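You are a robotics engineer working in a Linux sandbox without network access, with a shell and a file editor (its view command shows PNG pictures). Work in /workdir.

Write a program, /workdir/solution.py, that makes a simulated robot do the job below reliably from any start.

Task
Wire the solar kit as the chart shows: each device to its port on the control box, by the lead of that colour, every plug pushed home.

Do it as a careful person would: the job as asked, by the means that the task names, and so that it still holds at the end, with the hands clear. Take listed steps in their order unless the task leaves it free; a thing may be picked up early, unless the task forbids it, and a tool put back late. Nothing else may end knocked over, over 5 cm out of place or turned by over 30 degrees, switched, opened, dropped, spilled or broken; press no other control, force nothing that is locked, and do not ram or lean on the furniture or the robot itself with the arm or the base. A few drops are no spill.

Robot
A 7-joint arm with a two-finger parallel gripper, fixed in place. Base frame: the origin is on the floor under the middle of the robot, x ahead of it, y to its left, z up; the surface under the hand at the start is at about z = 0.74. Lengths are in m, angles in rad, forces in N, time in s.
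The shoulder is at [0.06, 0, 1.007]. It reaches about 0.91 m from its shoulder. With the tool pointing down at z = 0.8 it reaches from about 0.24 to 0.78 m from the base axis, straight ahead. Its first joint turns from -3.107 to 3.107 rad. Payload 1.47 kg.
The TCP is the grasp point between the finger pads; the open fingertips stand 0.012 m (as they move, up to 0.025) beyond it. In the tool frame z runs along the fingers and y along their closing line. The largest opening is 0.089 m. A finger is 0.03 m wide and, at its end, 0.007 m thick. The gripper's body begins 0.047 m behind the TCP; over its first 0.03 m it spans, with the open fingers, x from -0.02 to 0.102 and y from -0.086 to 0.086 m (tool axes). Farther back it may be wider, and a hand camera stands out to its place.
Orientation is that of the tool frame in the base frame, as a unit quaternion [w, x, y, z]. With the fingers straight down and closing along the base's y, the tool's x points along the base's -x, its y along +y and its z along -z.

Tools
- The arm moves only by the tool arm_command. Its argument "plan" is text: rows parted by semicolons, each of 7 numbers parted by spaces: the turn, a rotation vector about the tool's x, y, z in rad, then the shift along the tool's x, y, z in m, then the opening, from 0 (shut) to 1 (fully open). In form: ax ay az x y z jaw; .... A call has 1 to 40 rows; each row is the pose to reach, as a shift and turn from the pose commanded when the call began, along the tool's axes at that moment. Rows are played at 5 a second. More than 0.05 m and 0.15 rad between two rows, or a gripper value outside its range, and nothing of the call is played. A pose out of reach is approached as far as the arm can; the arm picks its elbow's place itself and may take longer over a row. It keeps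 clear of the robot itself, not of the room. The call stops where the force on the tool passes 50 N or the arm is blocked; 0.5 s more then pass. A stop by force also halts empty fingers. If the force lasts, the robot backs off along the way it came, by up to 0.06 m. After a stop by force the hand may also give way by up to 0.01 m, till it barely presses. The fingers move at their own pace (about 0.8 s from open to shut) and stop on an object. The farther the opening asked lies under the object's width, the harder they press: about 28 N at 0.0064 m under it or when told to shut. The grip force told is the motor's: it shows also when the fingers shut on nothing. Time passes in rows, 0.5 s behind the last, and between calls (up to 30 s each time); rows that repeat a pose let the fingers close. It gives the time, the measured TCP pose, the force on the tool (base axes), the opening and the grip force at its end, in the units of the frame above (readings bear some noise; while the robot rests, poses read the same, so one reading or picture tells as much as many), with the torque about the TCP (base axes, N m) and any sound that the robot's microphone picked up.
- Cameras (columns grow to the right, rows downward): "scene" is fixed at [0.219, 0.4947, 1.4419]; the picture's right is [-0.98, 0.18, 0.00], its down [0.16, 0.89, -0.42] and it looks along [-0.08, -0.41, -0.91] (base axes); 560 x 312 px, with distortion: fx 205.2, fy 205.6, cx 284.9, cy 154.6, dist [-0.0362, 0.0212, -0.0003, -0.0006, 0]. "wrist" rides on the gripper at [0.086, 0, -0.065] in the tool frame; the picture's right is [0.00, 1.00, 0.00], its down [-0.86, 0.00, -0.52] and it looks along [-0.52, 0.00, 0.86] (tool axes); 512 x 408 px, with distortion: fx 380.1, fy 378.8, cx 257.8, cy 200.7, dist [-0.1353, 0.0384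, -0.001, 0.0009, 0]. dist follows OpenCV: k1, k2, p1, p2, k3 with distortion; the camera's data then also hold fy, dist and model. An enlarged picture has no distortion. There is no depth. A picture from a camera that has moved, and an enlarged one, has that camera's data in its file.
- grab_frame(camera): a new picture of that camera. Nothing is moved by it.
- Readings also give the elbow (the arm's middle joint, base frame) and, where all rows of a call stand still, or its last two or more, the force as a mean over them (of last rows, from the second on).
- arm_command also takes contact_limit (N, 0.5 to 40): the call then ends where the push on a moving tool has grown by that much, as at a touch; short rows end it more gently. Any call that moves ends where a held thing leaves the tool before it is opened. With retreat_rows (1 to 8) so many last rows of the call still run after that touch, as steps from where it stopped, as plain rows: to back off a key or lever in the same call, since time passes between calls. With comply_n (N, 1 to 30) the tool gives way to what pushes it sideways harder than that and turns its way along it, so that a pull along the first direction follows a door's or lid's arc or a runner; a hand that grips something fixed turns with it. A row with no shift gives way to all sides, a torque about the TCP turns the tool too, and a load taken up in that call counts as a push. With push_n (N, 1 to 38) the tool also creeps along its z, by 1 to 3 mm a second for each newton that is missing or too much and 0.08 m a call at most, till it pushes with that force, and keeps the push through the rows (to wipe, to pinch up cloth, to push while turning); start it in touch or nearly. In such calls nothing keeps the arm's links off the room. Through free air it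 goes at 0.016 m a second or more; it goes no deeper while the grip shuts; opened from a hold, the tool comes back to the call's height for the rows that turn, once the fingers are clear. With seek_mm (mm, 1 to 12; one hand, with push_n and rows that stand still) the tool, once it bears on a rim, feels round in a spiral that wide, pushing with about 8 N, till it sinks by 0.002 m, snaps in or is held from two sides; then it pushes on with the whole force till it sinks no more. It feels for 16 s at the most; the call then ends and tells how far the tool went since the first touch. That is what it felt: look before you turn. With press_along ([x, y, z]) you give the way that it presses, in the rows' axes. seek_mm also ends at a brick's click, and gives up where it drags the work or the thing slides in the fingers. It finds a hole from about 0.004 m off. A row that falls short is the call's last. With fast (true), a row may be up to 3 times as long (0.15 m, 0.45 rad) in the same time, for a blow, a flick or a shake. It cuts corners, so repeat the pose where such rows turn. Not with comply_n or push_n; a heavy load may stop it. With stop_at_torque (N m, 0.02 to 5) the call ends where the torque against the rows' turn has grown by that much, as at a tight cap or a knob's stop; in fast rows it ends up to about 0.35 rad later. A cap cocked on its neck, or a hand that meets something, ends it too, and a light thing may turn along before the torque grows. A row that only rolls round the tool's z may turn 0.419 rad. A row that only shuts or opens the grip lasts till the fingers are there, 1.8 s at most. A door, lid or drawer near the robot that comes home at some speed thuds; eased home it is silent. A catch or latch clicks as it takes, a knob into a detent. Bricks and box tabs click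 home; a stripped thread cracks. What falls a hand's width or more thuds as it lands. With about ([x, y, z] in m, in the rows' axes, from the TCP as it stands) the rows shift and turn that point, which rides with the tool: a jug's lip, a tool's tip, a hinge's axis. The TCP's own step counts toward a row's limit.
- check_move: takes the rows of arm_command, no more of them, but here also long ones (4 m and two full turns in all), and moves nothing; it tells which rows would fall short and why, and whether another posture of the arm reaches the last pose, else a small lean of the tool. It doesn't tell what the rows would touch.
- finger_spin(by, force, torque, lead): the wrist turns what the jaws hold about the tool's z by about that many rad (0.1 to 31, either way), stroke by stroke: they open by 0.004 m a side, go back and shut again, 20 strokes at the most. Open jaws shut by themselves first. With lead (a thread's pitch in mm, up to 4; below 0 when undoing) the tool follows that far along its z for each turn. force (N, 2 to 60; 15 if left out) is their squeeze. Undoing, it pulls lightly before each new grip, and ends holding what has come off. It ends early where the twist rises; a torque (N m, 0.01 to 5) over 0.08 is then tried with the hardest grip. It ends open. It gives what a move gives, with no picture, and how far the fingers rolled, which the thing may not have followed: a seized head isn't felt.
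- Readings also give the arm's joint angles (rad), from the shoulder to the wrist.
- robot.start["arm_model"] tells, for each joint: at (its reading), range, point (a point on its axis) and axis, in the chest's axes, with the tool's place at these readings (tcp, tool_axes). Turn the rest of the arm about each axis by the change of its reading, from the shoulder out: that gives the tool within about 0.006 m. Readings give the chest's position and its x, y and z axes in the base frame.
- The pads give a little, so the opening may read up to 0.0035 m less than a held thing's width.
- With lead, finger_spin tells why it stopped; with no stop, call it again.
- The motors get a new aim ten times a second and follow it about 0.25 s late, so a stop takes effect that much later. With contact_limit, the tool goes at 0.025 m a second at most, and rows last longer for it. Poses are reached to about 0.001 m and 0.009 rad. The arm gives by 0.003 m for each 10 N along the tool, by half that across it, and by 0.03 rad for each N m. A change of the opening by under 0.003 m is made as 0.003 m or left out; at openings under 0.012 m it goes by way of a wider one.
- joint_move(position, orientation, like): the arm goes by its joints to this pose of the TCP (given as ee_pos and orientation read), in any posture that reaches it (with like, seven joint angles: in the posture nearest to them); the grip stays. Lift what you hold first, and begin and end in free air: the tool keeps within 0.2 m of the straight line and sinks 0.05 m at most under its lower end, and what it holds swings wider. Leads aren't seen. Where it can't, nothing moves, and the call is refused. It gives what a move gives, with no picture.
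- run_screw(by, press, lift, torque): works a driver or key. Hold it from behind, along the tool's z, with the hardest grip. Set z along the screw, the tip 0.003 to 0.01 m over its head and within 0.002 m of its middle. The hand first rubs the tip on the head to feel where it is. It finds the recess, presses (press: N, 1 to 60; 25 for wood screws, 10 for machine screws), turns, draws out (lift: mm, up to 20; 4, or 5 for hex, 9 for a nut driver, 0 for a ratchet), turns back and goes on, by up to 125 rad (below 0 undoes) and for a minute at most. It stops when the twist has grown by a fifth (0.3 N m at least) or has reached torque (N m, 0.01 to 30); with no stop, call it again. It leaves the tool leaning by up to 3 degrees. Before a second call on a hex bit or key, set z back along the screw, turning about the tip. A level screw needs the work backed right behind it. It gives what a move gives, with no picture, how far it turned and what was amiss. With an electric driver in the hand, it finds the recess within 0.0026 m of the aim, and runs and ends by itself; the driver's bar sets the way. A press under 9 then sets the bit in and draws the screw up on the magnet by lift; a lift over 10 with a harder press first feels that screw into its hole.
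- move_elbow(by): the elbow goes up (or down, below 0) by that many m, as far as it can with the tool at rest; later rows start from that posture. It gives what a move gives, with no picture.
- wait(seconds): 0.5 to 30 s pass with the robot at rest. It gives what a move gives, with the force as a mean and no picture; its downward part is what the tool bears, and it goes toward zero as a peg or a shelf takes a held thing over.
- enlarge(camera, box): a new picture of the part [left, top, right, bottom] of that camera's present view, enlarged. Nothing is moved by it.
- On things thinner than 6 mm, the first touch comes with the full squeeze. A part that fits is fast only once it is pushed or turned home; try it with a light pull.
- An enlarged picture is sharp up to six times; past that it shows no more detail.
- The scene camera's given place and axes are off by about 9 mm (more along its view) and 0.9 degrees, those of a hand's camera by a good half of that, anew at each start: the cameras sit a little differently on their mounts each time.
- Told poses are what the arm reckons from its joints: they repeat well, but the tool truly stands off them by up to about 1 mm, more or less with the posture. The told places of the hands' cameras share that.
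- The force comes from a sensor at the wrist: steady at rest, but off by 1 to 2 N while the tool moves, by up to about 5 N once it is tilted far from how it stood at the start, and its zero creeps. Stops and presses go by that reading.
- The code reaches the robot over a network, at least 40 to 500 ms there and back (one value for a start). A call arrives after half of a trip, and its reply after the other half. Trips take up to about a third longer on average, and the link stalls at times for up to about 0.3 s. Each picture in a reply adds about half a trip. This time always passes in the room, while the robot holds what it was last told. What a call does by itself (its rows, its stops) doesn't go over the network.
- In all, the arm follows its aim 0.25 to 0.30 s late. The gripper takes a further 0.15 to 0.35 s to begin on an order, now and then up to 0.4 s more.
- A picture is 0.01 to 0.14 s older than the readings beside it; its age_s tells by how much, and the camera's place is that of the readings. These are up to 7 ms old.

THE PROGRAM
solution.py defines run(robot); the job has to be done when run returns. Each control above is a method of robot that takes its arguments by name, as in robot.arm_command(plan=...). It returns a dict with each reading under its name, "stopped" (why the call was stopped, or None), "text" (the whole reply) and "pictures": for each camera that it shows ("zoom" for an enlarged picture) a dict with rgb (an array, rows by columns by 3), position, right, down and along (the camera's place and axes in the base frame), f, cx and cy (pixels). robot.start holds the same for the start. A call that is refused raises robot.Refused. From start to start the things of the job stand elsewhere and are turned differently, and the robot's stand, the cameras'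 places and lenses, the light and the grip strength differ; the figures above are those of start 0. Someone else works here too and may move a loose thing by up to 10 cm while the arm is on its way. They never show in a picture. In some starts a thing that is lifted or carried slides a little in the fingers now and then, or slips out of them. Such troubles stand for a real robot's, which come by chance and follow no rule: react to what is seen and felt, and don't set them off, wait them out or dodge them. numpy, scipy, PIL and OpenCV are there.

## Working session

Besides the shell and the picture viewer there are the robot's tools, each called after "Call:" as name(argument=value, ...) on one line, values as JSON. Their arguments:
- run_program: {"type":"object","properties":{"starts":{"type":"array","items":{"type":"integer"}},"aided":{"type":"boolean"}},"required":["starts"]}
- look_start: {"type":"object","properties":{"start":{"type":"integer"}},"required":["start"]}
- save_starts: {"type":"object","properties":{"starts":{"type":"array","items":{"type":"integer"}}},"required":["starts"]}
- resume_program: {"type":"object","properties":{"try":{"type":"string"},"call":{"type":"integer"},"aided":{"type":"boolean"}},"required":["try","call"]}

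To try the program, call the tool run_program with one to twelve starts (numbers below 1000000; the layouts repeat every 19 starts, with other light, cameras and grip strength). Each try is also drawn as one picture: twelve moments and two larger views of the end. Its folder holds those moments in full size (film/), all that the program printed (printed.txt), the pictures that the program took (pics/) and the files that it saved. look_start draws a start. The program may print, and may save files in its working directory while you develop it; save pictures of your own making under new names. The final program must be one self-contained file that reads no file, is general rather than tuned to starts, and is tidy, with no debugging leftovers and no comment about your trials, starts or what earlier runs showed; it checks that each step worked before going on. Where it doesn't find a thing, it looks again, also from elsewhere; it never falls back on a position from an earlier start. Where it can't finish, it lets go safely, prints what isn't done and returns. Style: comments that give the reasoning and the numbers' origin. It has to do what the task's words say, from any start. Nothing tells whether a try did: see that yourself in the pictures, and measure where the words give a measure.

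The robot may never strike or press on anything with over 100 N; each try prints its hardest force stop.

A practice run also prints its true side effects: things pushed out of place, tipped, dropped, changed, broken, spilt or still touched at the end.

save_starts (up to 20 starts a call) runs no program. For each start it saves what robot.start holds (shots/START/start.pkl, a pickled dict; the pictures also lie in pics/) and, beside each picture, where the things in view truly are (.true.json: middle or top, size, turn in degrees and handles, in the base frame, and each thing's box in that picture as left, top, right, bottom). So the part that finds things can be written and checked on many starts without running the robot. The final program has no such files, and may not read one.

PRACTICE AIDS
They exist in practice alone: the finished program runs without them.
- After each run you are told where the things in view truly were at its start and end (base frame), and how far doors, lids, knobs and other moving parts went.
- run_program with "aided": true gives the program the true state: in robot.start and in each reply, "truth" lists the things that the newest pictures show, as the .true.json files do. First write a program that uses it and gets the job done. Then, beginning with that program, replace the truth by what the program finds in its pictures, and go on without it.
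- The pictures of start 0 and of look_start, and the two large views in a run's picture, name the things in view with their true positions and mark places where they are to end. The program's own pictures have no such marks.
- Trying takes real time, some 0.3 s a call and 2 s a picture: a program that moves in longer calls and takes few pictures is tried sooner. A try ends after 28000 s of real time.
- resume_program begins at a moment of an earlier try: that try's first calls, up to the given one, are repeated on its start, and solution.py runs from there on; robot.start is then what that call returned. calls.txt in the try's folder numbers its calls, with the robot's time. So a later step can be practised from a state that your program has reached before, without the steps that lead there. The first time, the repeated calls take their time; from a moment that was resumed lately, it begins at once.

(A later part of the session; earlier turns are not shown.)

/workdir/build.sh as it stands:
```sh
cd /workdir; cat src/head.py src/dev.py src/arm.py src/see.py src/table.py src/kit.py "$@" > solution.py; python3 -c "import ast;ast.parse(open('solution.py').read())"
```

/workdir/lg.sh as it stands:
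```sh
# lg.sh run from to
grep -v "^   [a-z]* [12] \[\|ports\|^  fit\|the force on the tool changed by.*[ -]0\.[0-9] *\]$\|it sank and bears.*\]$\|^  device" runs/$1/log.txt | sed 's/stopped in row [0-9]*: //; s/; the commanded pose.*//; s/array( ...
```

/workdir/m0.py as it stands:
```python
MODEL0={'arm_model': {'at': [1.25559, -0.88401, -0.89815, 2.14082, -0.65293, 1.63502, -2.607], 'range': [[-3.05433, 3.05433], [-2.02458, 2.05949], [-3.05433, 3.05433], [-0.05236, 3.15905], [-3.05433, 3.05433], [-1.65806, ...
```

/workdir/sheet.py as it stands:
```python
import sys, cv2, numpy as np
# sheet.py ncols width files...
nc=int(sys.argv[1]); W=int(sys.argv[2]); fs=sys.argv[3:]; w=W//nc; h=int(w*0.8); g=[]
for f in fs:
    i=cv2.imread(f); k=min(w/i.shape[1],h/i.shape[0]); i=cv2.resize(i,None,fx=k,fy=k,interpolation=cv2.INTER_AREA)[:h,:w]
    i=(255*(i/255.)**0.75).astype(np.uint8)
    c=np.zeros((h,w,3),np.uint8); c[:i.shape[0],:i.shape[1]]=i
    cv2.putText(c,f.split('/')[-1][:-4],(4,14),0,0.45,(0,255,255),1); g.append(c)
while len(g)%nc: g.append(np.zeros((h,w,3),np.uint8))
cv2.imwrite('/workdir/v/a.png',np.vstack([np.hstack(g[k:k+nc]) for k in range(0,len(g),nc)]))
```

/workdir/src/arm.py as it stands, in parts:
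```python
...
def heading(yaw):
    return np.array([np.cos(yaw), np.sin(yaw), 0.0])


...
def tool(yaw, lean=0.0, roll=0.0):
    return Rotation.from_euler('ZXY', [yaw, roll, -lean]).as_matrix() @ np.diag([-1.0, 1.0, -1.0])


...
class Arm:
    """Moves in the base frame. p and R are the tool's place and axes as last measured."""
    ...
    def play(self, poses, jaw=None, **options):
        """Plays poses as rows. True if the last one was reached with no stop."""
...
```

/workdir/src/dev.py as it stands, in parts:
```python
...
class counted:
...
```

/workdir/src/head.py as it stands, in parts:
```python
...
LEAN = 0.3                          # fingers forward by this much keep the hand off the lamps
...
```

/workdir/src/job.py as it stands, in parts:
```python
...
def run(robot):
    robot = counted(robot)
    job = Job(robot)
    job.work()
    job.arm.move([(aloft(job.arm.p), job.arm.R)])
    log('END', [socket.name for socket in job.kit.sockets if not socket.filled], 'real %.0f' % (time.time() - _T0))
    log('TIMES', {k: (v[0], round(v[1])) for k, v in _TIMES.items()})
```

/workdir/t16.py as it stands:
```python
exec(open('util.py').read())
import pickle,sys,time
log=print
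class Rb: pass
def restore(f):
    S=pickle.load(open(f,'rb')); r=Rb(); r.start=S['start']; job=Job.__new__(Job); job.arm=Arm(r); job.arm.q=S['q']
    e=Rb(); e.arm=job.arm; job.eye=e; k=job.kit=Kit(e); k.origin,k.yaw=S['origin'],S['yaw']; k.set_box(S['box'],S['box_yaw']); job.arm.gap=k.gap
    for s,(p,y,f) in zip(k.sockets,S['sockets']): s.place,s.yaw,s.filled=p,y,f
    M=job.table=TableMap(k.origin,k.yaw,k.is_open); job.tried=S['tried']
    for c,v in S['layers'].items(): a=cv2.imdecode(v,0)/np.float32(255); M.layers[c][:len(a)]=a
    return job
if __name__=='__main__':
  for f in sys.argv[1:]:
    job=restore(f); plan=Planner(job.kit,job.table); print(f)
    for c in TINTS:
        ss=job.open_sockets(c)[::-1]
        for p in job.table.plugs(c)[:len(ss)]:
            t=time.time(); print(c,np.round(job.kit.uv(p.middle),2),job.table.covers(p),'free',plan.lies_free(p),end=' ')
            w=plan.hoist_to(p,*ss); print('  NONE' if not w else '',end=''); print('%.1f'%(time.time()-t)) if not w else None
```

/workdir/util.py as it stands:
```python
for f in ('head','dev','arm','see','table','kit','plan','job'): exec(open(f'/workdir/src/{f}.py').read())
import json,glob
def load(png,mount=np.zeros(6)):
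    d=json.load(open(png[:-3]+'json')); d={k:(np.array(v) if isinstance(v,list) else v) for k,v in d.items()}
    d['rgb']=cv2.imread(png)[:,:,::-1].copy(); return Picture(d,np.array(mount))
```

Call:
run_program(starts=[1,9,4,12], aided=true)

```text
start 1: the program ran to its end; ended at 923 s after 523 calls; force stops 0; side effects: none; picture: runs/023_start1/film.png
truly, at the start (base frame, m): yellow lead middle [0.474, 0.184, 0.742]; yellow plug middle [0.387, 0.075, 0.746], turned 151.0 degrees; yellow plug middle [0.426, 0.053, 0.746], turned 151.0 degrees; red lead middle [0.383, -0.136, 0.743]; red plug middle [0.296, -0.029, 0.746], turned 37.0 degrees; red plug middle [0.332, -0.006, 0.746], turned 30.0 degrees; blue lead middle [0.331, 0.355, 0.742]; blue plug middle [0.295, 0.22, 0.746], turned 174.0 degrees; blue plug middle [0.34, 0.216, 0.746], turned 174.0 degrees; green lead middle [0.523, 0.344, 0.761]; green plug middle [0.46, 0.228, 0.746], turned 152.0 degrees; green plug middle [0.502, 0.209, 0.746], turned 154.0 degrees; white lead middle [0.445, -0.18, 0.743]; white plug middle [0.479, -0.045, 0.745], turned -24.0 degrees; white plug middle [0.52, -0.064, 0.745], turned -23.0 degrees; control box middle [0.605, 0.129, 0.793], turned -85.0 degrees
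truly, at the end (base frame, m): yellow lead middle [0.422, 0.303, 0.762]; yellow plug middle [0.54, 0.42, 0.776], turned -89.0 degrees; yellow plug middle [0.53, 0.196, 0.776], turned -90.0 degrees; red lead middle [0.409, 0.243, 0.769]; red plug middle [0.54, 0.3, 0.776], turned -90.0 degrees; red plug middle [0.534, 0.158, 0.776], turned 96.0 degrees; blue lead middle [0.412, 0.043, 0.765]; blue plug middle [0.54, 0.12, 0.776], turned 93.0 degrees; blue plug middle [0.536, -0.04, 0.777], turned -90.0 degrees; green lead middle [0.415, -0.037, 0.757]; green plug middle [0.54, -0.149, 0.776], turned -91.0 degrees; green plug middle [0.544, 0.082, 0.776], turned -84.0 degrees; white lead middle [0.439, -0.122, 0.755]; white plug middle [0.541, -0.28, 0.776], turned -90.0 degrees; white plug middle [0.544, 0.041, 0.775], turned 104.0 degrees; control box middle [0.609, 0.128, 0.793], turned -83.0 degrees

start 9: the program ran to its end; ended at 860 s after 488 calls; force stops 0; side effects: none; picture: runs/023_start9/film.png
truly, at the start (base frame, m): yellow lead middle [0.375, 0.085, 0.746]; yellow plug middle [0.364, -0.054, 0.746], turned -174.0 degrees; yellow plug middle [0.408, -0.05, 0.746], turned -174.0 degrees; red lead middle [0.308, -0.259, 0.742]; red plug middle [0.277, -0.123, 0.746], turned 3.0 degrees; red plug middle [0.322, -0.12, 0.746], turned 3.0 degrees; blue lead middle [0.358, 0.191, 0.742]; blue plug middle [0.313, 0.06, 0.746], turned 170.0 degrees; blue plug middle [0.357, 0.052, 0.746], turned 170.0 degrees; green lead middle [0.513, 0.111, 0.742]; green plug middle [0.456, -0.011, 0.746], turned 156.0 degrees; green plug middle [0.497, -0.03, 0.746], turned 156.0 degrees; white lead middle [0.466, -0.308, 0.742]; white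 plug middle [0.481, -0.169, 0.745], turned -16.0 degrees; white plug middle [0.524, -0.182, 0.745], turned -16.0 degrees; control box middle [0.64, -0.029, 0.793], turned -100.0 degrees
truly, at the end (base frame, m): yellow lead middle [0.436, 0.159, 0.764]; yellow plug middle [0.583, 0.054, 0.776], turned 81.0 degrees; yellow plug middle [0.54, 0.27, 0.776], turned -90.0 degrees; red lead middle [0.455, 0.06, 0.779]; red plug middle [0.579, 0.017, 0.777], turned 81.0 degrees; red plug middle [0.54, 0.15, 0.776], turned -90.0 degrees; blue lead middle [0.43, -0.082, 0.761]; blue plug middle [0.574, -0.021, 0.776], turned 82.0 degrees; blue plug middle [0.536, -0.19, 0.778], turned -91.0 degrees; green lead middle [0.432, -0.175, 0.757]; green plug middle [0.541, -0.3, 0.776], turned -91.0 degrees; green plug middle [0.569, -0.059, 0.776], turned -97.0 degrees; white lead middle [0.474, -0.262, 0.757]; white plug middle [0.541, -0.429, 0.776], turned -90.0 degrees; white plug middle [0.56, -0.099, 0.775], turned -90.0 degrees; control box middle [0.643, -0.03, 0.793], turned -97.0 degrees

start 4: the program ran to its end; ended at 1336 s after 560 calls; force stops 0; side effects: none; picture: runs/023_start4/film.png
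truly, at the start (base frame, m): yellow lead middle [0.178, 0.435, 0.743]; yellow plug middle [0.301, 0.372, 0.746], turned -109.0 degrees; yellow plug middle [0.316, 0.415, 0.746], turned -110.0 degrees; red lead middle [0.468, 0.068, 0.742]; red plug middle [0.415, 0.197, 0.746], turned 13.0 degrees; red plug middle [0.459, 0.207, 0.746], turned 13.0 degrees; blue lead middle [0.168, 0.39, 0.743]; blue plug middle [0.253, 0.289, 0.746], turned -125.0 degrees; blue plug middle [0.291, 0.312, 0.746], turned -124.0 degrees; green lead middle [0.255, 0.441, 0.743]; green plug middle [0.355, 0.375, 0.746], turned -96.0 degrees; green plug middle [0.403, 0.402, 0.746], turned -113.0 degrees; white lead middle [0.588, 0.099, 0.742]; white plug middle [0.546, 0.232, 0.745], turned 8.0 degrees; white plug middle [0.59, 0.238, 0.745], turned 8.0 degrees
truly, at the end (base frame, m): yellow lead middle [0.242, 0.477, 0.756]; yellow plug middle [0.402, 0.493, 0.776], turned -45.0 degrees; yellow plug middle [0.262, 0.644, 0.776], turned -44.0 degrees; red lead middle [0.309, 0.441, 0.762]; red plug middle [0.346, 0.559, 0.777], turned -45.0 degrees; red plug middle [0.429, 0.466, 0.776], turned 134.0 degrees; blue lead middle [0.448, 0.298, 0.765]; blue plug middle [0.456, 0.44, 0.776], turned 136.0 degrees; blue plug middle [0.587, 0.318, 0.776], turned 135.0 degrees; green lead middle [0.503, 0.252, 0.754]; green plug middle [0.484, 0.414, 0.776], turned -43.0 degrees; green plug middle [0.664, 0.24, 0.776], turned -47.0 degrees; white lead middle [0.566, 0.192, 0.754]; white plug middle [0.512, 0.386, 0.775], turned -40.0 degrees; white plug middle [0.757, 0.149, 0.776], turned -45.0 degrees; control box middle [0.505, 0.49, 0.793], turned -44.0 degrees

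start 12: the program ran to its end; ended at 948 s after 525 calls; force stops 0; side effects: none; picture: runs/023_start12/film.png
truly, at the start (base frame, m): yellow lead middle [0.272, 0.327, 0.743]; yellow plug middle [0.399, 0.274, 0.746], turned -103.0 degrees; yellow plug middle [0.409, 0.318, 0.746], turned -103.0 degrees; red lead middle [0.362, 0.029, 0.726]; red plug middle [0.306, 0.155, 0.747], turned 10.0 degrees; red plug middle [0.352, 0.162, 0.747], turned 9.0 degrees; blue lead middle [0.145, 0.453, 0.742]; blue plug middle [0.175, 0.317, 0.746], turned -158.0 degrees; blue plug middle [0.216, 0.333, 0.746], turned -158.0 degrees; green lead middle [0.204, 0.585, 0.742]; green plug middle [0.298, 0.483, 0.746], turned -128.0 degrees; green plug middle [0.326, 0.518, 0.746], turned -128.0 degrees; white lead middle [0.607, 0.155, 0.742]; white plug middle [0.475, 0.201, 0.745], turned 62.0 degrees; white plug middle [0.497, 0.241, 0.745], turned 62.0 degrees; control box middle [0.498, 0.484, 0.793], turned -39.0 degrees
truly, at the end (base frame, m): yellow lead middle [0.232, 0.443, 0.753]; yellow plug middle [0.394, 0.477, 0.776], turned -40.0 degrees; yellow plug middle [0.227, 0.608, 0.776], turned -44.0 degrees; red lead middle [0.282, 0.446, 0.767]; red plug middle [0.311, 0.523, 0.777], turned -45.0 degrees; red plug middle [0.425, 0.454, 0.776], turned -39.0 degrees; blue lead middle [0.435, 0.341, 0.776]; blue plug middle [0.454, 0.429, 0.775], turned -32.0 degrees; blue plug middle [0.548, 0.28, 0.778], turned -45.0 degrees; green lead middle [0.484, 0.268, 0.755]; green plug middle [0.484, 0.406, 0.777], turned 143.0 degrees; green plug middle [0.63, 0.206, 0.776], turned 135.0 degrees; white lead middle [0.553, 0.178, 0.765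]; white plug middle [0.513, 0.381, 0.776], turned 142.0 degrees; white plug middle [0.721, 0.113, 0.776], turned -46.0 degrees; control box middle [0.498, 0.484, 0.793], turned -39.0 degrees
```

```bash
cd /workdir && python3 sm.py 023_start1 023_start9 023_start4 023_start12; for s in 1 9 12; do echo; grep -h "^>> plug\|PROBE\|insert" runs/023_start$s/log.txt | sed 's/  */ /g; s/\[ /[/g; s/ z \[.*//; s/ aim.*//; s/ t [0-9].*//; s/>> plug in \([a-z]*\) \[.*\]/\n\1/; s/PROBE//; s/insert//;s/taken/T/;s/brought/B/;s/pushed/P/;s/yaw /y/g;s/tilt /t/g' | tr -d '\n' | sed 's/\(yellow\|red\|blue\|green\|white\) /\n\1 /g' ; done
```

```text
== 023_start1
32 IN w(-7,-17)radio: home F13; 78 body w(-14,-18):; 97 IN w(-11,-15)USB: stuck F15; 143 IN y(-13,-7)panel: STOP(stopped in row 3: the held thing left the to); 163 IN g(-9,10)fan: home F10; 200 body g(-13,8):; 223 IN g(-17,5)FAN: missed F11 home F18; 273 IN y(-17,-5)panel: home F9; 315 IN y(-18,1)SOLAR: home F12; 356 IN b(-22,9)tube: stuck F25; 401 IN b(-25,11)LAMP 2: home F10; 439 IN r(-26,-15)round: home F9; 483 IN r(-26,-0)LAMP 1: home F10 | check SOLAR port 0.00206818930 | check LAMP 2 port -0.002074056 | check FAN port -0.002321304187; END [] real 1395
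== 023_start9
 REF; 30 IN w(-7,-15)radio: home F12; 75 IN w(-18,-15)USB: stuck F15; 121 IN g(-10,0)fan: home F14; 167 IN g(-9,3)FAN: home F11; 208 IN y(-15,-4)panel: home F8; 248 IN y(-16,-2)SOLAR: home F11; 287 IN b(-20,7)tube: stuck F25; 331 body b(-10,16):; 352 IN b(-8,15)LAMP 2: missed F10 home F15; 406 IN r(-23,-11)round: home F12; 450 IN r(-22,-10)LAMP 1: home F9 | check LAMP 2 port -0.002442389 | check FAN port -0.002663245033; END [] real 1273
== 023_start4
 REF REF; 32 IN w(-7,-24)radio: home F16; 79 cord w(-16,-16): op2.8; 99 IN w(-13,-15)USB: home F12; 141 IN g(-9,1)fan: home F13; 182 IN g(-15,-5)FAN: missed F10 home F14; 234 IN y(-14,8)panel: home F22; 278 IN y(-11,-6)SOLAR: home F14; 320 body r(-18,-17): low8.0; 337 drag r(-14,-18):; 357 drag r(-9,-5): op2.8; 375 IN b(-21,3)tube: home F16; 416 IN b(-24,7)LAMP 2: home F13; 454 IN r(-16,1)LAMP 1: home F16; 498 body r(-22,23):; 517 IN r(-24,25)round: home F11; END [] real 1794
== 023_start12
 REF; 34 IN w(-8,-16)radio: home F15; 78 IN w(-20,-12)USB: home F11; 118 IN y(-9,-5)panel: home F19; 165 IN y(-14,-3)SOLAR: home F12; 205 rake g(-5,15): REF; 215 rake g(-5,15): REF; 225 IN b(-22,10)tube: stuck F28; 272 IN b(-11,13)LAMP 2: home F14; 312 IN r(-24,-12)LAMP 1: home F16; 355 IN r(-21,30)round: home F9; 396 drag g(-5,15):; 416 body g(-9,4): low6.2; 439 IN g(-24,-23)fan: home F23; 482 IN g(-18,-9)FAN: home F12 | check LAMP 2 port 0.0023672109 | check FAN port -0.002266039259; END [] real 1490


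white radio  T [-2.5 0.3 0.3] y0 t90  B [-1.8 -1.2 -0.7] y0 t90  home end [-1. 0.7 1. ]  P [-1.5 -1. -0.2] y0 t90
white USB port  T [-3. -0.2 0.3] y0 t90  B [-2.5 -0.4 -0.6] y0 t90  stuck end [4.3 -3.4 1.6]  P [-2.2 -0.8 -0.8] y-1 t90
yellow solar panel  T [1.4 0.4 0.8] y-1 t90
green desk fan  T [2.4 0.3 0.7] y0 t90  B [1.4 -1.2 -0.4] y-1 t90  home end [-5.4 1.1 1.6]  P [1.3 -0.4 -0.5] y-1 t91
green FAN port  T [0. -0.4 -0.6] y0 t89  B [0.8 -1.4 -0.1] y1 t89  missed end [-10. 0.8 1. ]  P [0.2 -1. -0.1] y1 t89  home end [-3.4 0.4 1.9]  P [0.6 -0.3 -1. ] y1 t89
yellow solar panel  T [1.5 0.7 0.7] y0 t90  B [1.3 -0.6 0.6] y-1 t90  home end [-1.8 1. 0.7]  P [1.5 -0.7 0.4] y-1 t90
yellow SOLAR port  T [1.7 -0.1 -0.4] y-2 t90  B [0.6 -1.8 -0.3] y-3 t90  home end [-2.2 1.3 0.6]  P [1.3 -1.2 0.4] y-3 t90
blue tube lamp  T [0.8 0.7 -0.5] y-1 t90  B [0.3 -1. -0.1] y-1 t90  stuck end [-5.7 0.7 0.9]  P [-0.8 -1.3 -0.9] y0 t92
blue LAMP 2 port  T [0.6 -0.2 -0.5] y-1 t90  B [0.8 -0.6 -0.7] y-1 t90  home end [-2.8 0.6 1.5]  P [0.5 -0.1 -0.5] y-1 t90
red round lamp  T [0.9 0.5 -0.3] y-1 t90  B [1.2 -0.6 0.4] y-1 t91  home end [-2.2 1.1 0.1]  P [1.4 -0.7 -0.1] y-1 t92
red LAMP 1 port  T [0.6 0.7 -0.8] y0 t90  B [-0.4 -0.8 -0.3] y-1 t90  home end [-3.6 0.6 1.6]  P [0.1 -1.8 -0.9] y-1 t90

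white radio  T [0.6 -0.5 0.5] y0 t90  B [1.2 0.4 0.7] y0 t90  home end [0.2 0.4 0.7]  P [1. -0.5 0.4] y0 t90
white USB port  T [1.7 0.4 0.2] y-1 t90  B [1.5 0.5 -0.1] y0 t90  stuck end [2.8 -3.2 1. ]  P [1.6 -0.2 -0.3] y0 t90
green desk fan  T [2.5 -0. 0.9] y-1 t90  B [2.8 -0.1 -0.9] y0 t90  home end [-2.4 0.7 2.2]  P [2.5 -0.5 -1.2] y0 t89
green FAN port  T [0.9 -0.6 -0.5] y1 t90  B [0.9 -0.3 -1. ] y0 t90  home end [-2.4 -0.2 1.5]  P [0.7 -0.4 -0.5] y0 t90
yellow solar panel  T [1.8 0.5 -0.4] y-2 t90  B [2.5 0.5 0.5] y-2 t90  home end [-0.8 0.5 1.2]  P [2.8 0.5 -0.1] y-1 t89
yellow SOLAR port  T [1.9 0.1 -0.5] y-1 t90  B [2.1 0.5 -0.4] y-2 t90  home end [-2.7 0.3 0.8]  P [3.3 0. 0.3] y-1 t90
blue tube lamp  T [0.5 0.1 0.7] y0 t90  B [1.3 0.3 0.7] y0 t91  stuck end [-1.7 0.5 0.3]  P [-1.5 -0.5 1.7] y0 t88
blue LAMP 2 port  T [1.6 -0.2 0.6] y0 t87  B [1. 0.1 -0.6] y1 t87  missed end [-8.7 0.4 1.3]  P [1.5 0.2 -0.3] y1 t87  home end [-1.7 0. 2.5]  P [1.8 -0.4 -0.4] y2 t86
red round lamp  T [1.8 -0.7 0.5] y0 t90  B [1.4 -0.5 0.2] y-1 t90  home end [-0. 1. 1.2]  P [1. -0.7 -0.2] y-1 t90
red LAMP 1 port  T [2.7 -0. -0.8] y1 t90  B [2.9 -0. -0.4] y0 t90  home end [-3.1 0. 1.4]  P [3.7 0.2 -0.6] y0 t90

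white radio  T [1.4 -0.4 0.2] y0 t90  B [1.9 0.1 -0.2] y0 t90  home end [-1.6 -0.4 0.7]  P [1.9 0.3 -0.1] y0 t90
white USB port  T [1.8 -0.7 0.3] y0 t90  B [1.9 0.4 0. ] y0 t90  home end [-1.8 -0.2 0.9]  P [0.9 0.4 -0.2] y0 t90
yellow solar panel  T [1.4 0.1 0.3] y-1 t90  B [1.1 0.3 0.3] y0 t91  home end [0.5 -1. 2. ]  P [0.2 0.6 -0.2] y1 t87
yellow SOLAR port  T [0.2 0.4 -0.7] y2 t90  B [1.4 0.7 0.3] y0 t90  home end [-1.2 -1. 0.8]  P [1. 1.1 0. ] y0 t90
blue tube lamp  T [1. 0.4 -0.4] y1 t90  B [1.2 1.1 -0.5] y0 t90  stuck end [-1.4 -0.7 1.5]  P [-1.5 0.5 -0.4] y1 t89
blue LAMP 2 port  T [1.1 -0.2 0.2] y-9 t87  B [0.7 0.1 1.1] y-9 t87  home end [-0.6 -0.8 1.4]  P [1.2 0.1 0.3] y-9 t87
red LAMP 1 port  T [2. 0.4 0.2] y-1 t90  B [2.4 0.2 0.5] y-3 t90  home end [-0.5 -0.4 0.5]  P [1.6 0.9 0.2] y0 t90
red round lamp  T [1.9 -0.3 0.1] y-2 t90  B [2. 0.3 -0.1] y-2 t90  home end [-1.6 0.2 0.5]  P [1.6 0.1 0.1] y-1 t90
green desk fan  T [2.2 0.6 -0.9] y0 t90  B [2.2 -0.3 -0. ] y0 t90  home end [-1.3 -0.2 2.2]  P [2.1 -0.5 -0.7] y1 t87
green FAN port  T [1.1 -0. 0.2] y-2 t91  B [0.8 1.2 0.5] y-2 t91  home end [0.6 -0.5 0.7]  P [0.5 0.7 0. ] y-2 t91
```

```bash
cd /workdir && f(){ awk "/^>> plug.*$2/,/insert (home|stuck)/" runs/$1/log.txt | grep "^ *\[\|measure" | sed 's/  */ /g; s/\[ /[/g; s/\. / /g; s/\.\]/]/g' | cut -c1-90; echo; }; f 023_start1 "tube lamp"; f 023_start9 "tube lamp"; f 023_start4 "tube lamp"; f 023_start9 "USB port"; f 023_start12 "USB port"; f 023_start9 "solar panel"
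```

```text
 measure tube lamp [('0.89', 'pale', array([0.0008, -0.0003, 0 ]))]
 [0.4 0.4 0.8] [0 0 0] [0 0 0] [3 7 7]
 [1.5 0 -0.3] [-0.1 0 -0.3] [-0 -41 -0] [2 -5 -3]
 [3.2 0.5 0.2] [-1.7 0 -0.7] [-20 -28 -10] [-6 3 -2]
 [3.9 -0.1 -0.3] [-5 0.6 0.9] [-23 -33 -8] [2 1 -1]
 [4.2 -0.2 -0.4] [-7 0 0.7] [-10 -33 -10] [2 3 -3]
 [4.3 -0.4 -0.8] [-10.5 -0.9 1 ] [-30 19 -13] [1 3 5]
 [4.6 -0.2 -0.8] [-12.9 -0.8 0.8] [-12 -20 -6] [-1 9 5]
 [4.6 0.4 -1.1] [-18.1 -1.2 2.6] [-54 -20 -25] [-3 5 -6]
 [6.5 0.8 -0.9] [-14.4 -0.2 -1.7] [-6 -8 -5] [-0 -3 1]
 [6.9 0.6 -0.3] [-18.2 0.1 -0.2] [-12 -46 -4] [6 7 -0]
 [7.3 0.4 -0.4] [-21.5 0.5 -0.3] [9 -62 4] [-1 9 5]
 [7.9 0.3 -1.1] [-23.8 0.6 -0.1] [17 -57 11] [4 -1 -3]
 [8.3 0.2 -0.6] [-24.4 1.4 -1.3] [-21 -6 -3] [-4 9 0]
 [9.3 -0.1 -0.5] [-25.4 1.1 -1 ] [-14 21 -14] [-2 -3 1]

 measure tube lamp [('0.95', 'pale', array([0.0009, -0.0008, 0 ]))]
 [-0.5 0.3 -0.1] [0 0 0] [0 0 0] [2 3 2]
 [1.4 -0.4 0.2] [-0.2 -0.1 -0.5] [2 -69 13] [-2 -3 1]
 [2.5 0.3 -0 ] [-0.6 0.2 -0.4] [-34 -125 -6] [-2 -3 1]
 [4.8 -0.2 -0.1] [-0.8 -0.4 -0.7] [39 -159 32] [2 3 -0]
 [5.9 -0.1 -0.4] [-3.6 -0.2 -0.2] [4 -115 16] [2 7 -0]
 [6.1 0.1 -0.5] [-5 -0.1 -0.4] [-18 -112 -7] [-2 3 -3]
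 [7 -0.2 -0.5] [-7.9 1.1 0.5] [-44 -99 -13] [-2 7 -1]
 [7.4 -0.4 -0.8] [-11.7 -0.1 -0.4] [62 -209 43] [2 1 -2]
 [8.3 -0.2 -0.7] [-12 0 -1] [-10 -144 20] [-3 1 3]
 [8.4 -0.1 -0.6] [-14.2 0.2 -0.9] [-35 -189 4] [2 -1 -0]
 [9.1 -0.4 -0 ] [-17.6 0.3 -0.6] [-47 -165 -9] [2 5 -2]
 [10.1 -0.2 -0.8] [-19 -0.6 -0.9] [-17 -155 -12] [3 9 -4]
 [11.8 -0.1 -0 ] [-20.1 -1 -0.2] [22 -98 20] [-2 -1 1]
 [12.3 0.1 0.1] [-22.7 -0.8 0.3] [18 -150 4] [-2 -1 1]
 [13.3 0.4 -0.3] [-25.4 -0.3 1.3] [26 -160 19] [-2 1 1]

 measure tube lamp [('0.92', 'pale', array([0.0034, 0.0023, 0 ]))]
 [0.6 0.2 0.5] [0 0 0] [0 0 0] [-2 8 -7]
 [2.3 -0.1 -0 ] [0.1 -0.1 0.1] [9 26 2] [1 -3 1]
 [3.4 0.4 -0.1] [0.2 -0.1 0.1] [9 29 2] [1 -3 1]
 [5 0.1 -0.3] [-1.8 0.8 -0.3] [25 37 17] [-5 3 -5]
 [5.5 -0.7 0 ] [-5.4 0.1 -0.1] [-3 -8 -4] [2 6 3]
 [6.7 -0.2 -0.3] [-6.9 0.8 -0.4] [-24 14 -13] [0 7 2]
 [7.4 -0.2 -1 ] [-8.2 0.8 -0.3] [-19 37 -15] [1 -2 1]
 [8.3 -0.3 -0.7] [-11.4 0.6 -0.6] [-28 14 -19] [2 4 -1]
 [8.9 -0.2 -0.5] [-13.9 0.9 0.2] [-13 32 -7] [-4 6 -3]
 [9.3 -0.1 -0.6] [-16.5 0.4 -0.1] [12 -6 -2] [-5 3 -5]
 [11.8 -0.7 -0.6] [-14.3 -0.6 -0.9] [-9 5 -2] [5 2 -1]
 [12.9 -0.6 -0.4] [-14.4 -1 -2 ] [8 19 10] [2 -5 3]

 measure USB port [('0.86', None, array([0.0004, -0.0003, 0 ]))]
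 [0.2 0.2 -0.8] [0 0 0] [0 0 0] [-3 -6 -1]
 [2.2 -0.4 0.4] [0.1 -0.8 -0.1] [106 15 64] [0 4 -1]
 [3.4 0.5 0.2] [0 -0.6 -0.1] [86 -11 48] [0 4 -1]
 [4.9 -0 0.2] [-1.8 -0.5 0.3] [82 -30 55] [-1 -4 1]
 [5.9 0.3 0.1] [-3.9 -0.4 1.1] [18 20 13] [-1 -4 -1]
 [7 -0.7 0.1] [-6.9 -0.1 2.4] [44 -22 34] [2 4 4]
 [7.4 -0.5 -0.2] [-10.5 -0 3.3] [27 -47 31] [2 4 -0]
 [7.5 -0.2 -0.5] [-12.8 0.3 4.5] [46 -37 31] [2 6 -0]
 [9 0 -0.9] [-14.4 0 3.2] [-11 21 -11] [-1 4 -5]
 [9 -0.1 -1.2] [-14.8 -0.5 0.2] [-5 22 -4] [-6 5 0]
 [10.3 -1 -1.4] [-14.4 -1.6 -2.1] [30 14 18] [6 1 4]
 [12.3 -0.8 -1.1] [-13.6 -3.5 -4.2] [54 17 5] [-4 3 -10]
 [14 -1.6 -0.6] [-12 -5 -6.1] [37 57 -9] [-5 4 -4]
 [15.3 -1.6 -0.2] [-12.8 -7.3 -6.1] [31 72 -21] [-1 2 -5]
 [17.2 -1.9 0.2] [-12.8 -8.5 -6.5] [16 2 -35] [0 2 1]
 [18.1 -1.2 0.4] [-13.2 -10.2 -6.2] [39 30 -24] [-1 2 -3]

 measure USB port [('0.89', None, array([0.0001, 0.0007, 0 ]))]
 [0.3 0.2 -0 ] [0 0 0] [0 0 0] [2 -1 -2]
 [1.3 0.1 -0.2] [0.1 -0.1 0.1] [3 18 2] [4 2 7]
 [3.3 -0.4 -0.1] [-0.4 -0.1 0.2] [11 -61 3] [-7 -1 -3]
 [5.4 0 0.1] [-0.2 -0.3 0.8] [25 -3 8] [2 -1 -2]
 [6.2 0.2 0.2] [-2.4 -0 1 ] [-46 3 -19] [3 1 -2]
 [7.4 0.2 0 ] [-4.8 -0.2 1.8] [9 5 25] [-6 7 5]
 [8.5 -0.4 -0.3] [-7.1 1.1 2.4] [-21 -43 -4] [3 1 2]
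 [8.8 -0.4 -0.4] [-8.6 0.3 1.8] [-26 -49 -9] [2 4 -0]
 [9.7 -0.4 -1.3] [-10.5 0.5 2.2] [-22 7 -4] [-3 -3 -3]
 [10 -0.8 -1.1] [-11.1 -0.5 -0.1] [23 21 14] [-1 12 1]
 [11.8 -0.2 -0.9] [-9.1 -1.7 -3 ] [9 62 12] [3 6 -5]
 [13.2 0.1 -0.8] [-9.8 -1.9 -3.7] [-3 76 -2] [-2 -1 -3]

 measure solar panel [('0.94', 'dark', array([-0.0002, 0.0003, 0 ]))]
 [-0.6 0.8 0.1] [0 0 0] [0 0 0] [3 1 -4]
 [1.8 -0.4 -0.2] [0.5 -0.4 0.4] [69 123 32] [-0 3 1]
 [4.3 -0.1 0.8] [0.4 -0.3 0.3] [57 88 39] [-0 3 1]
 [4.7 0 -0.2] [0.4 -0 0.6] [30 107 20] [-2 -5 1]
 [6.6 -0.1 -0.3] [-1.3 -0.3 0.4] [27 83 9] [-0 5 1]
 [7.6 0.5 -0.5] [-1.7 0.7 -1.6] [15 65 9] [3 -1 -4]
 [8.4 0 0.2] [-4.4 0.9 -0.7] [-10 152 3] [-1 1 3]
 [9.4 -0.1 0.1] [-6.9 -0.3 1.6] [-13 116 -21] [-2 1 1]
 [11 0.1 0 ] [-8.5 -0.5 2.1] [31 46 5] [-0 1 1]
 [12.3 0.1 -0.2] [-8.1 0.1 0.4] [28 94 17] [-3 5 3]
 [14.2 0.1 -0.4] [-8.3 0.1 0.1] [38 90 47] [3 3 -4]
```

```bash
cd /workdir && python3 - <<'E'
import subprocess,re,glob,collections
D=collections.defaultdict(list)
for r in sorted(glob.glob('runs/02[123]_*')):
    r=r.split('/')[1]
    for l in subprocess.run(['python3','sm.py',r],capture_output=True,text=True).stdout.split('\n'):
        m=re.match(r'\d+ IN \w\(.*?\)(.*?):(.*)',l)
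        if m and re.search('home|stuck',m[2]):
            e=re.findall(r'(missed|home|stuck) F(\d+)',m[2]); D[m[1]].append(r[2]+'/'+r[9:]+':'+('m' if len(e)>1 else '')+e[-1][1]+('!' if e[-1][0]=='stuck' else ''))
for k,v in D.items(): print(k,*sorted(v,key=lambda s:(int(s.split('/')[1].split(':')[0]),s)))
E
grep -n "measure tube" -A0 runs/023_start9/log.txt; grep -n enlarge runs/023_start9/calls.txt | sed -n 24,32p | tr '\n' ';'; ls runs/023_start9/pics | grep "zoom.png" | sed -n 24,32p | tr '\n' ' '
```

```text
FAN 1/0:10 2/0:11 1/1:m20! 2/1:16 3/1:m18 1/4:12 3/4:m14 1/7:9 1/9:11 3/9:11 3/12:12
fan 1/0:11 2/0:8 1/1:m9 2/1:10 3/1:10 1/4:m15 3/4:13 1/7:10 1/9:m14 3/9:14 1/12:12 3/12:23
panel 1/0:14 2/0:15 1/1:11 2/1:m25! 3/1:9 1/4:m22 3/4:22 1/7:20 1/9:9 2/9:8 3/9:8 1/12:18 3/12:19
SOLAR 1/0:10 2/0:10 1/1:8 3/1:12 1/4:m13 3/4:14 1/7:9 2/9:11 3/9:11 1/12:13 3/12:12
radio 1/0:13 2/0:15 1/1:18 2/1:11 3/1:13 1/4:15 3/4:16 1/7:11 1/9:18 2/9:12 3/9:12 1/12:14 3/12:15
USB 1/0:13 2/0:14 1/1:10 2/1:20! 3/1:15! 1/4:13 3/4:12 1/9:13 2/9:17! 3/9:15! 3/12:11
LAMP 2 1/0:m19 2/0:8 2/1:10 3/1:10 1/4:17 3/4:13 1/7:22 2/9:m11 3/9:m15 3/12:14
tube 1/0:9 2/0:20 2/1:26! 3/1:25! 3/4:16 1/7:m12 2/9:25 3/9:25! 3/12:28!
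LAMP 1 1/0:m16 2/0:9 1/1:m11 2/1:m19! 3/1:10 1/4:16 3/4:16 1/7:m18 2/9:8 3/9:9 3/12:16
round 2/0:16 2/1:11 3/1:9 1/4:m8 3/4:11 1/7:9 2/9:12 3/9:12 3/12:9
201:  measure tube lamp [('0.95', 'pale', array([ 0.0009, -0.0008,  0.    ]))]
250:250 448.5 s enlarge;258:258 467.8 s enlarge;277:277 487.5 s enlarge;289:289 511.5 s enlarge;300:300 552.0 s enlarge;323:323 575.8 s enlarge;356:356 644.5 s enlarge;364:364 663.3 s enlarge;396:396 695.1 s enlarge;286_zoom.png 295_zoom.png 314_zoom.png 327_zoom.png 340_zoom.png 364_zoom.png 399_zoom.png 407_zoom.png 440_zoom.png 
```

```bash
cd /workdir && sed -n 298,308p runs/023_start9/calls.txt | cut -c1-100; grep -n "insert.*call" runs/023_start9/log.txt | sed -n 7p; grep -n "zoom" -c /dev/null; python3 sheet.py 2 700 runs/023_start9/pics/327_zoom.png $(ls runs/023_start9/pics/*wrist.png | awk -F'/' '$4+0>327 && $4+0<360' | head -3)
```

```text
298 549.7 s arm_command
299 552.0 s arm_command
300 552.0 s enlarge
301 552.2 s grab_frame
302 556.0 s arm_command
303 556.9 s arm_command
304 557.9 s arm_command
305 558.9 s arm_command
306 559.9 s arm_command
307 560.9 s arm_command
308 561.9 s arm_command
218:    insert stuck end [-1.7  0.5  0.3] aim [0.     0.0003 0.0012] call 319
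0
```

View /workdir/v/a.png

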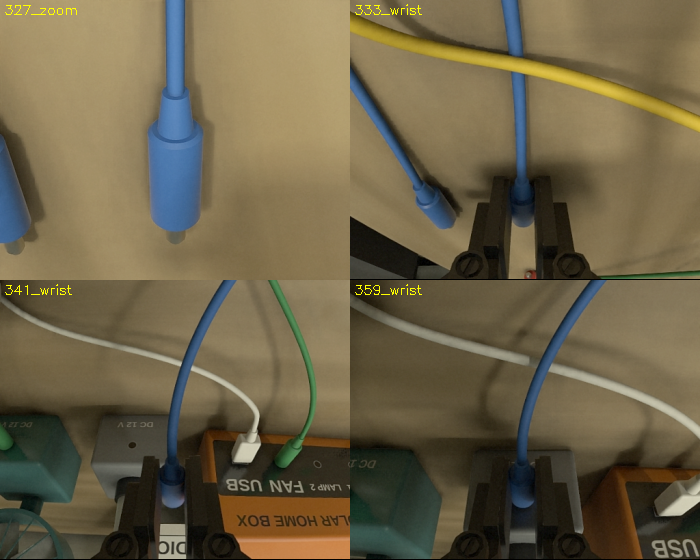

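```bash
cd /workdir && cat > ex20.py <<'E'
def run(robot):
    robot.start.update(MODEL0); robot=counted(robot); arm=Arm(robot); arm.jaw=0
    p0=arm.p.copy(); R=tool(0.0,LEAN); inward=heading(0.0)
    def trial(y,z,most=12):
        start=p0+(0,y*1e-3,z*1e-3); arm.play([(start,R)]*2); arm.play([(start+inward*0.003,R)]*2)
        zero=np.array(arm.reply['ft_force']); out=[]
        for _ in range(14):
            f=np.array(arm.reply['ft_force'])-zero; gone=(arm.p-start)@inward
            if -f[0]>1.2: out.append('%.1f:%.0f'%(gone*1e3,-f[0]))
            if 'snap' in arm.reply['text']: out.append('SNAP'); break
            if -f[0]>most or gone>0.017: break
            arm.play([(start+inward*(gone+0.0018),R)]*2)
        print((y,z),*out,'| f',np.round(f[1:],1),'at',np.round((arm.p-p0)[1:]*1e3,1))
        for _ in range(12):
            gone=(arm.p-start)@inward
            if gone<0.002: break
            arm.play([(start+inward*(gone-0.003),R)]*2)
    for y,z in ((0,0),(1,0),(-1,0),(0,1),(0,-1),(1,1),(-1,1),(1,-1),(-1,-1),(0,0)): trial(y,z)
E
sh build.sh m0.py ex20.py
```

```text
(no output)
```

Call:
resume_program(try="023_start9", call=303)

```text
start 9: the program ran to its end; ended at 671 s after 113 calls; force stops 0; side effects: solar blue lead b is still touched; picture: runs/024_start9/film.png
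truly, at the start (base frame, m): yellow lead middle [0.375, 0.085, 0.746]; yellow plug middle [0.364, -0.054, 0.746], turned -174.0 degrees; yellow plug middle [0.408, -0.05, 0.746], turned -174.0 degrees; red lead middle [0.308, -0.259, 0.742]; red plug middle [0.277, -0.123, 0.746], turned 3.0 degrees; red plug middle [0.322, -0.12, 0.746], turned 3.0 degrees; blue lead middle [0.358, 0.191, 0.742]; blue plug middle [0.313, 0.06, 0.746], turned 170.0 degrees; blue plug middle [0.357, 0.052, 0.746], turned 170.0 degrees; green lead middle [0.513, 0.111, 0.742]; green plug middle [0.456, -0.011, 0.746], turned 156.0 degrees; green plug middle [0.497, -0.03, 0.746], turned 156.0 degrees; white lead middle [0.466, -0.308, 0.742]; white plug middle [0.481, -0.169, 0.745], turned -16.0 degrees; white plug middle [0.524, -0.182, 0.745], turned -16.0 degrees; control box middle [0.64, -0.029, 0.793], turned -100.0 degrees
truly, at the end (base frame, m): yellow lead middle [0.436, 0.158, 0.763]; yellow plug middle [0.58, 0.055, 0.776], turned 80.0 degrees; yellow plug middle [0.54, 0.27, 0.776], turned -90.0 degrees; red lead middle [0.307, -0.259, 0.742]; red plug middle [0.277, -0.123, 0.746], turned 3.0 degrees; red plug middle [0.322, -0.12, 0.747], turned 1.0 degrees; blue lead middle [0.407, -0.064, 0.758]; blue plug middle [0.422, 0.13, 0.748], turned -9.0 degrees; blue plug middle [0.528, -0.19, 0.775], turned -91.0 degrees; green lead middle [0.432, -0.174, 0.757]; green plug middle [0.541, -0.3, 0.776], turned -91.0 degrees; green plug middle [0.569, -0.059, 0.776], turned -98.0 degrees; white lead middle [0.474, -0.262, 0.758]; white plug middle [0.56, -0.098, 0.776], turned -94.0 degrees; control box middle [0.643, -0.03, 0.793], turned -97.0 degrees; wiring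 chart middle [0.83, -0.011, 0.891], turned -92.0 degrees
(0, 0) 5.6:3 6.4:6 6.5:9 6.9:11 8.6:13 | f [0.5 1.3] at [ 0.4 -0.4]
(1, 0) 5.2:2 5.3:7 5.4:11 6.0:13 | f [-0.1  2.6] at [ 0.5 -0.4]
(-1, 0) 5.8:3 6.1:8 6.3:8 6.4:13 | f [2.2 1.8] at [-0.6 -0.1]
(0, 1) 5.7:2 6.3:5 7.1:8 7.3:12 | f [1. 2.] at [0.3 0.6]
(0, -1) 5.6:4 5.3:7 5.4:12 5.4:16 | f [0.2 3. ] at [-0.2 -2. ]
(1, 1) 6.0:3 6.7:6 7.1:7 8.0:10 8.7:11 9.1:14 | f [-1.5 -1. ] at [0.3 0.6]
(-1, 1) 5.6:4 5.7:9 5.9:13 | f [0.5 3.8] at [-1.2  0.6]
(1, -1) 5.3:3 5.3:9 5.2:11 5.6:15 | f [-0.1  4. ] at [ 0.4 -2.5]
(-1, -1) 5.8:4 5.7:6 5.9:10 5.8:15 | f [1.  4.4] at [-0.8 -1.4]
(0, 0) 6.3:2 6.7:4 6.7:9 6.9:11 6.9:16 | f [0.1 4.1] at [-0.2 -0.2]
```

```bash
cd /workdir && sed -i 's/ss=job.open_sockets(c)\[::-1\]/ss=job.open_sockets(c)/' t16.py && python3 t16.py $(for s in 1 9 12 4; do ls runs/023_start$s/state* | head -1; done) $(ls runs/021_start7/state* | head -1) | sed 's/free True//; s/set()//; s/  */ /g; s/radius/r/; s/landing//' | cut -c1-80 | paste - - ; for r in runs/023_*; do grep "^box" $r/log.txt | tail -1; grep "^  fit" $r/log.txt | tail -1 | awk '{print "     ",$(NF-6),$(NF-5),$(NF-4),$(NF-3),$(NF-2)}'; done
```

```text
runs/023_start1/state_032.pkl	yellow [-0.17 -0.05] {'green'} NONE1.9
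yellow [-0.13 -0.07] {'green'} NONE2.0	red [-0.26 -0.15] NONE1.8
red [-0.22 -0.13] {'white'} NONE1.8	blue [-0.26 0.09]  [-0.24 -0.33] swing 1.8 r 0.42
blue [-0.22 0.09]  [-0.24 -0.33] swing 1.8 r 0.42	green [-0.1 0.1] free False  [-0.23 -0.36] swing -4.1 r 0.33
green [-0.05 0.08] free False NONE0.1	white [-0.03 -0.19] NONE0.1
white [-0.07 -0.17] {'red'}  [-0.24 -0.36] swing -1.0 r 0.42	runs/023_start9/state_030.pkl
yellow [-0.15 -0.03]  [-0.14 0.32] swing 1.3 r 0.42	yellow [-0.19 -0.04]  [-0.14 0.32] swing 1.3 r 0.42
red [-0.28 -0.11]  [-0.12 0.32] swing 4.5 r 0.33	red [-0.23 -0.11]  [-0.12 0.32] swing 4.5 r 0.33
blue [-0.24 0.07]  [-0.17 -0.3 ] swing -4.7 r 0.42	green [-0.1 0. ]  [-0.17 -0.29] swing -4.5 r 0.33
green [-0.06 -0.01] NONE0.1	white [-0.07 -0.15]  [-0.15 -0.3 ] swing -1.4 r 0.42
white [-0.03 -0.17] NONE0.1	runs/023_start12/state_034.pkl
yellow [-0.13 -0.07] {'blue'}  [-0.25 0.32] swing 1.1 r 0.42	yellow [-0.09 -0.05] {'blue'}  [-0.25 0.32] swing 1.1 r 0.42
red [-0.28 -0.09]  [-0.25 0.32] swing 5.4 r 0.42	red [-0.24 -0.12]  [-0.25 0.32] swing 5.4 r 0.42
blue [-0.22 0.1 ]  [-0.21 -0.31] swing -4.2 r 0.33	blue [-0.26 0.12] free False  [-0.21 -0.31] swing -4.2 r 0.33
green [-0.05 0.15] NONE0.1	green [-0.01 0.15] NONE0.1
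white [-0.08 -0.16]  [-0.21 -0.36] swing -1.7 r 0.42	white [-0.13 -0.18]  [-0.21 -0.36] swing -1.8 r 0.42
runs/023_start4/state_032.pkl	yellow [-0.18 0.06] {'blue'} free False NONE1.8
yellow [-0.14 0.08] {'blue', 'green'} NONE1.8	red [-0.22 -0.14] NONE2.1
red [-0.18 -0.17] NONE2.0	blue [-0.27 0.04] NONE1.6
blue [-0.23 0.03] {'yellow'} NONE1.5	green [-0.09 0.01]  [-0.25 -0.36] swing -5.1 r 0.33
green [-0.14 0.03]  [-0.25 -0.36] swing -5.4 r 0.33	white [-0.1 -0.21] NONE1.9
white [-0.07 -0.24] NONE1.8	runs/021_start7/state_032.pkl
yellow [-0.2 -0.06]  [-0.2 0.32] swing 1.3 r 0.42	yellow [-0.16 -0.03]  [-0.2 0.32] swing 1.3 r 0.42
red [-0.21 -0.21] free False  [-0.2 0.32] swing 5.2 r 0.33	red [-0.19 -0.22] {'white'} free False  [-0.2 0.32] swing 5.0 r 0.33
blue [-0.23 0.1 ] free False  [-0.1 -0.36] swing -4.9 r 0.33	blue [-0.27 0.08] free False  [-0.1 -0.36] swing -4.9 r 0.33
green [-0.08 0.09] NONE0.1	green [-0.12 0.09]  [-0.1 -0.36] swing -4.4 r 0.33
white [-0.11 -0.12] {'red'}  [-0.13 -0.36] swing -0.8 r 0.42	white [-0.07 -0.14]  [-0.13 -0.36] swing -0.7 r 0.42
box 0.9363365521951884 [0.5577 0.125  0.775 ] 0.08111836524073865
      -0.0008 0.5522 0.1257 0.7747 0.0893]
box 0.9481476110368767 [0.4637 0.4384 0.775 ] 0.8950476552911419
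      0.0089 0.4626 0.4399 0.7752 0.8844]
box 0.9513588477317492 [0.4669 0.4616 0.775 ] 0.7981192039343388
      0.0046 0.4667 0.4513 0.7752 0.8026]
box 0.9366592755392811 [ 0.587  -0.0181  0.775 ] -0.15959772272232303
      0.0033 0.5842 -0.0199 0.7754 -0.1652]
```

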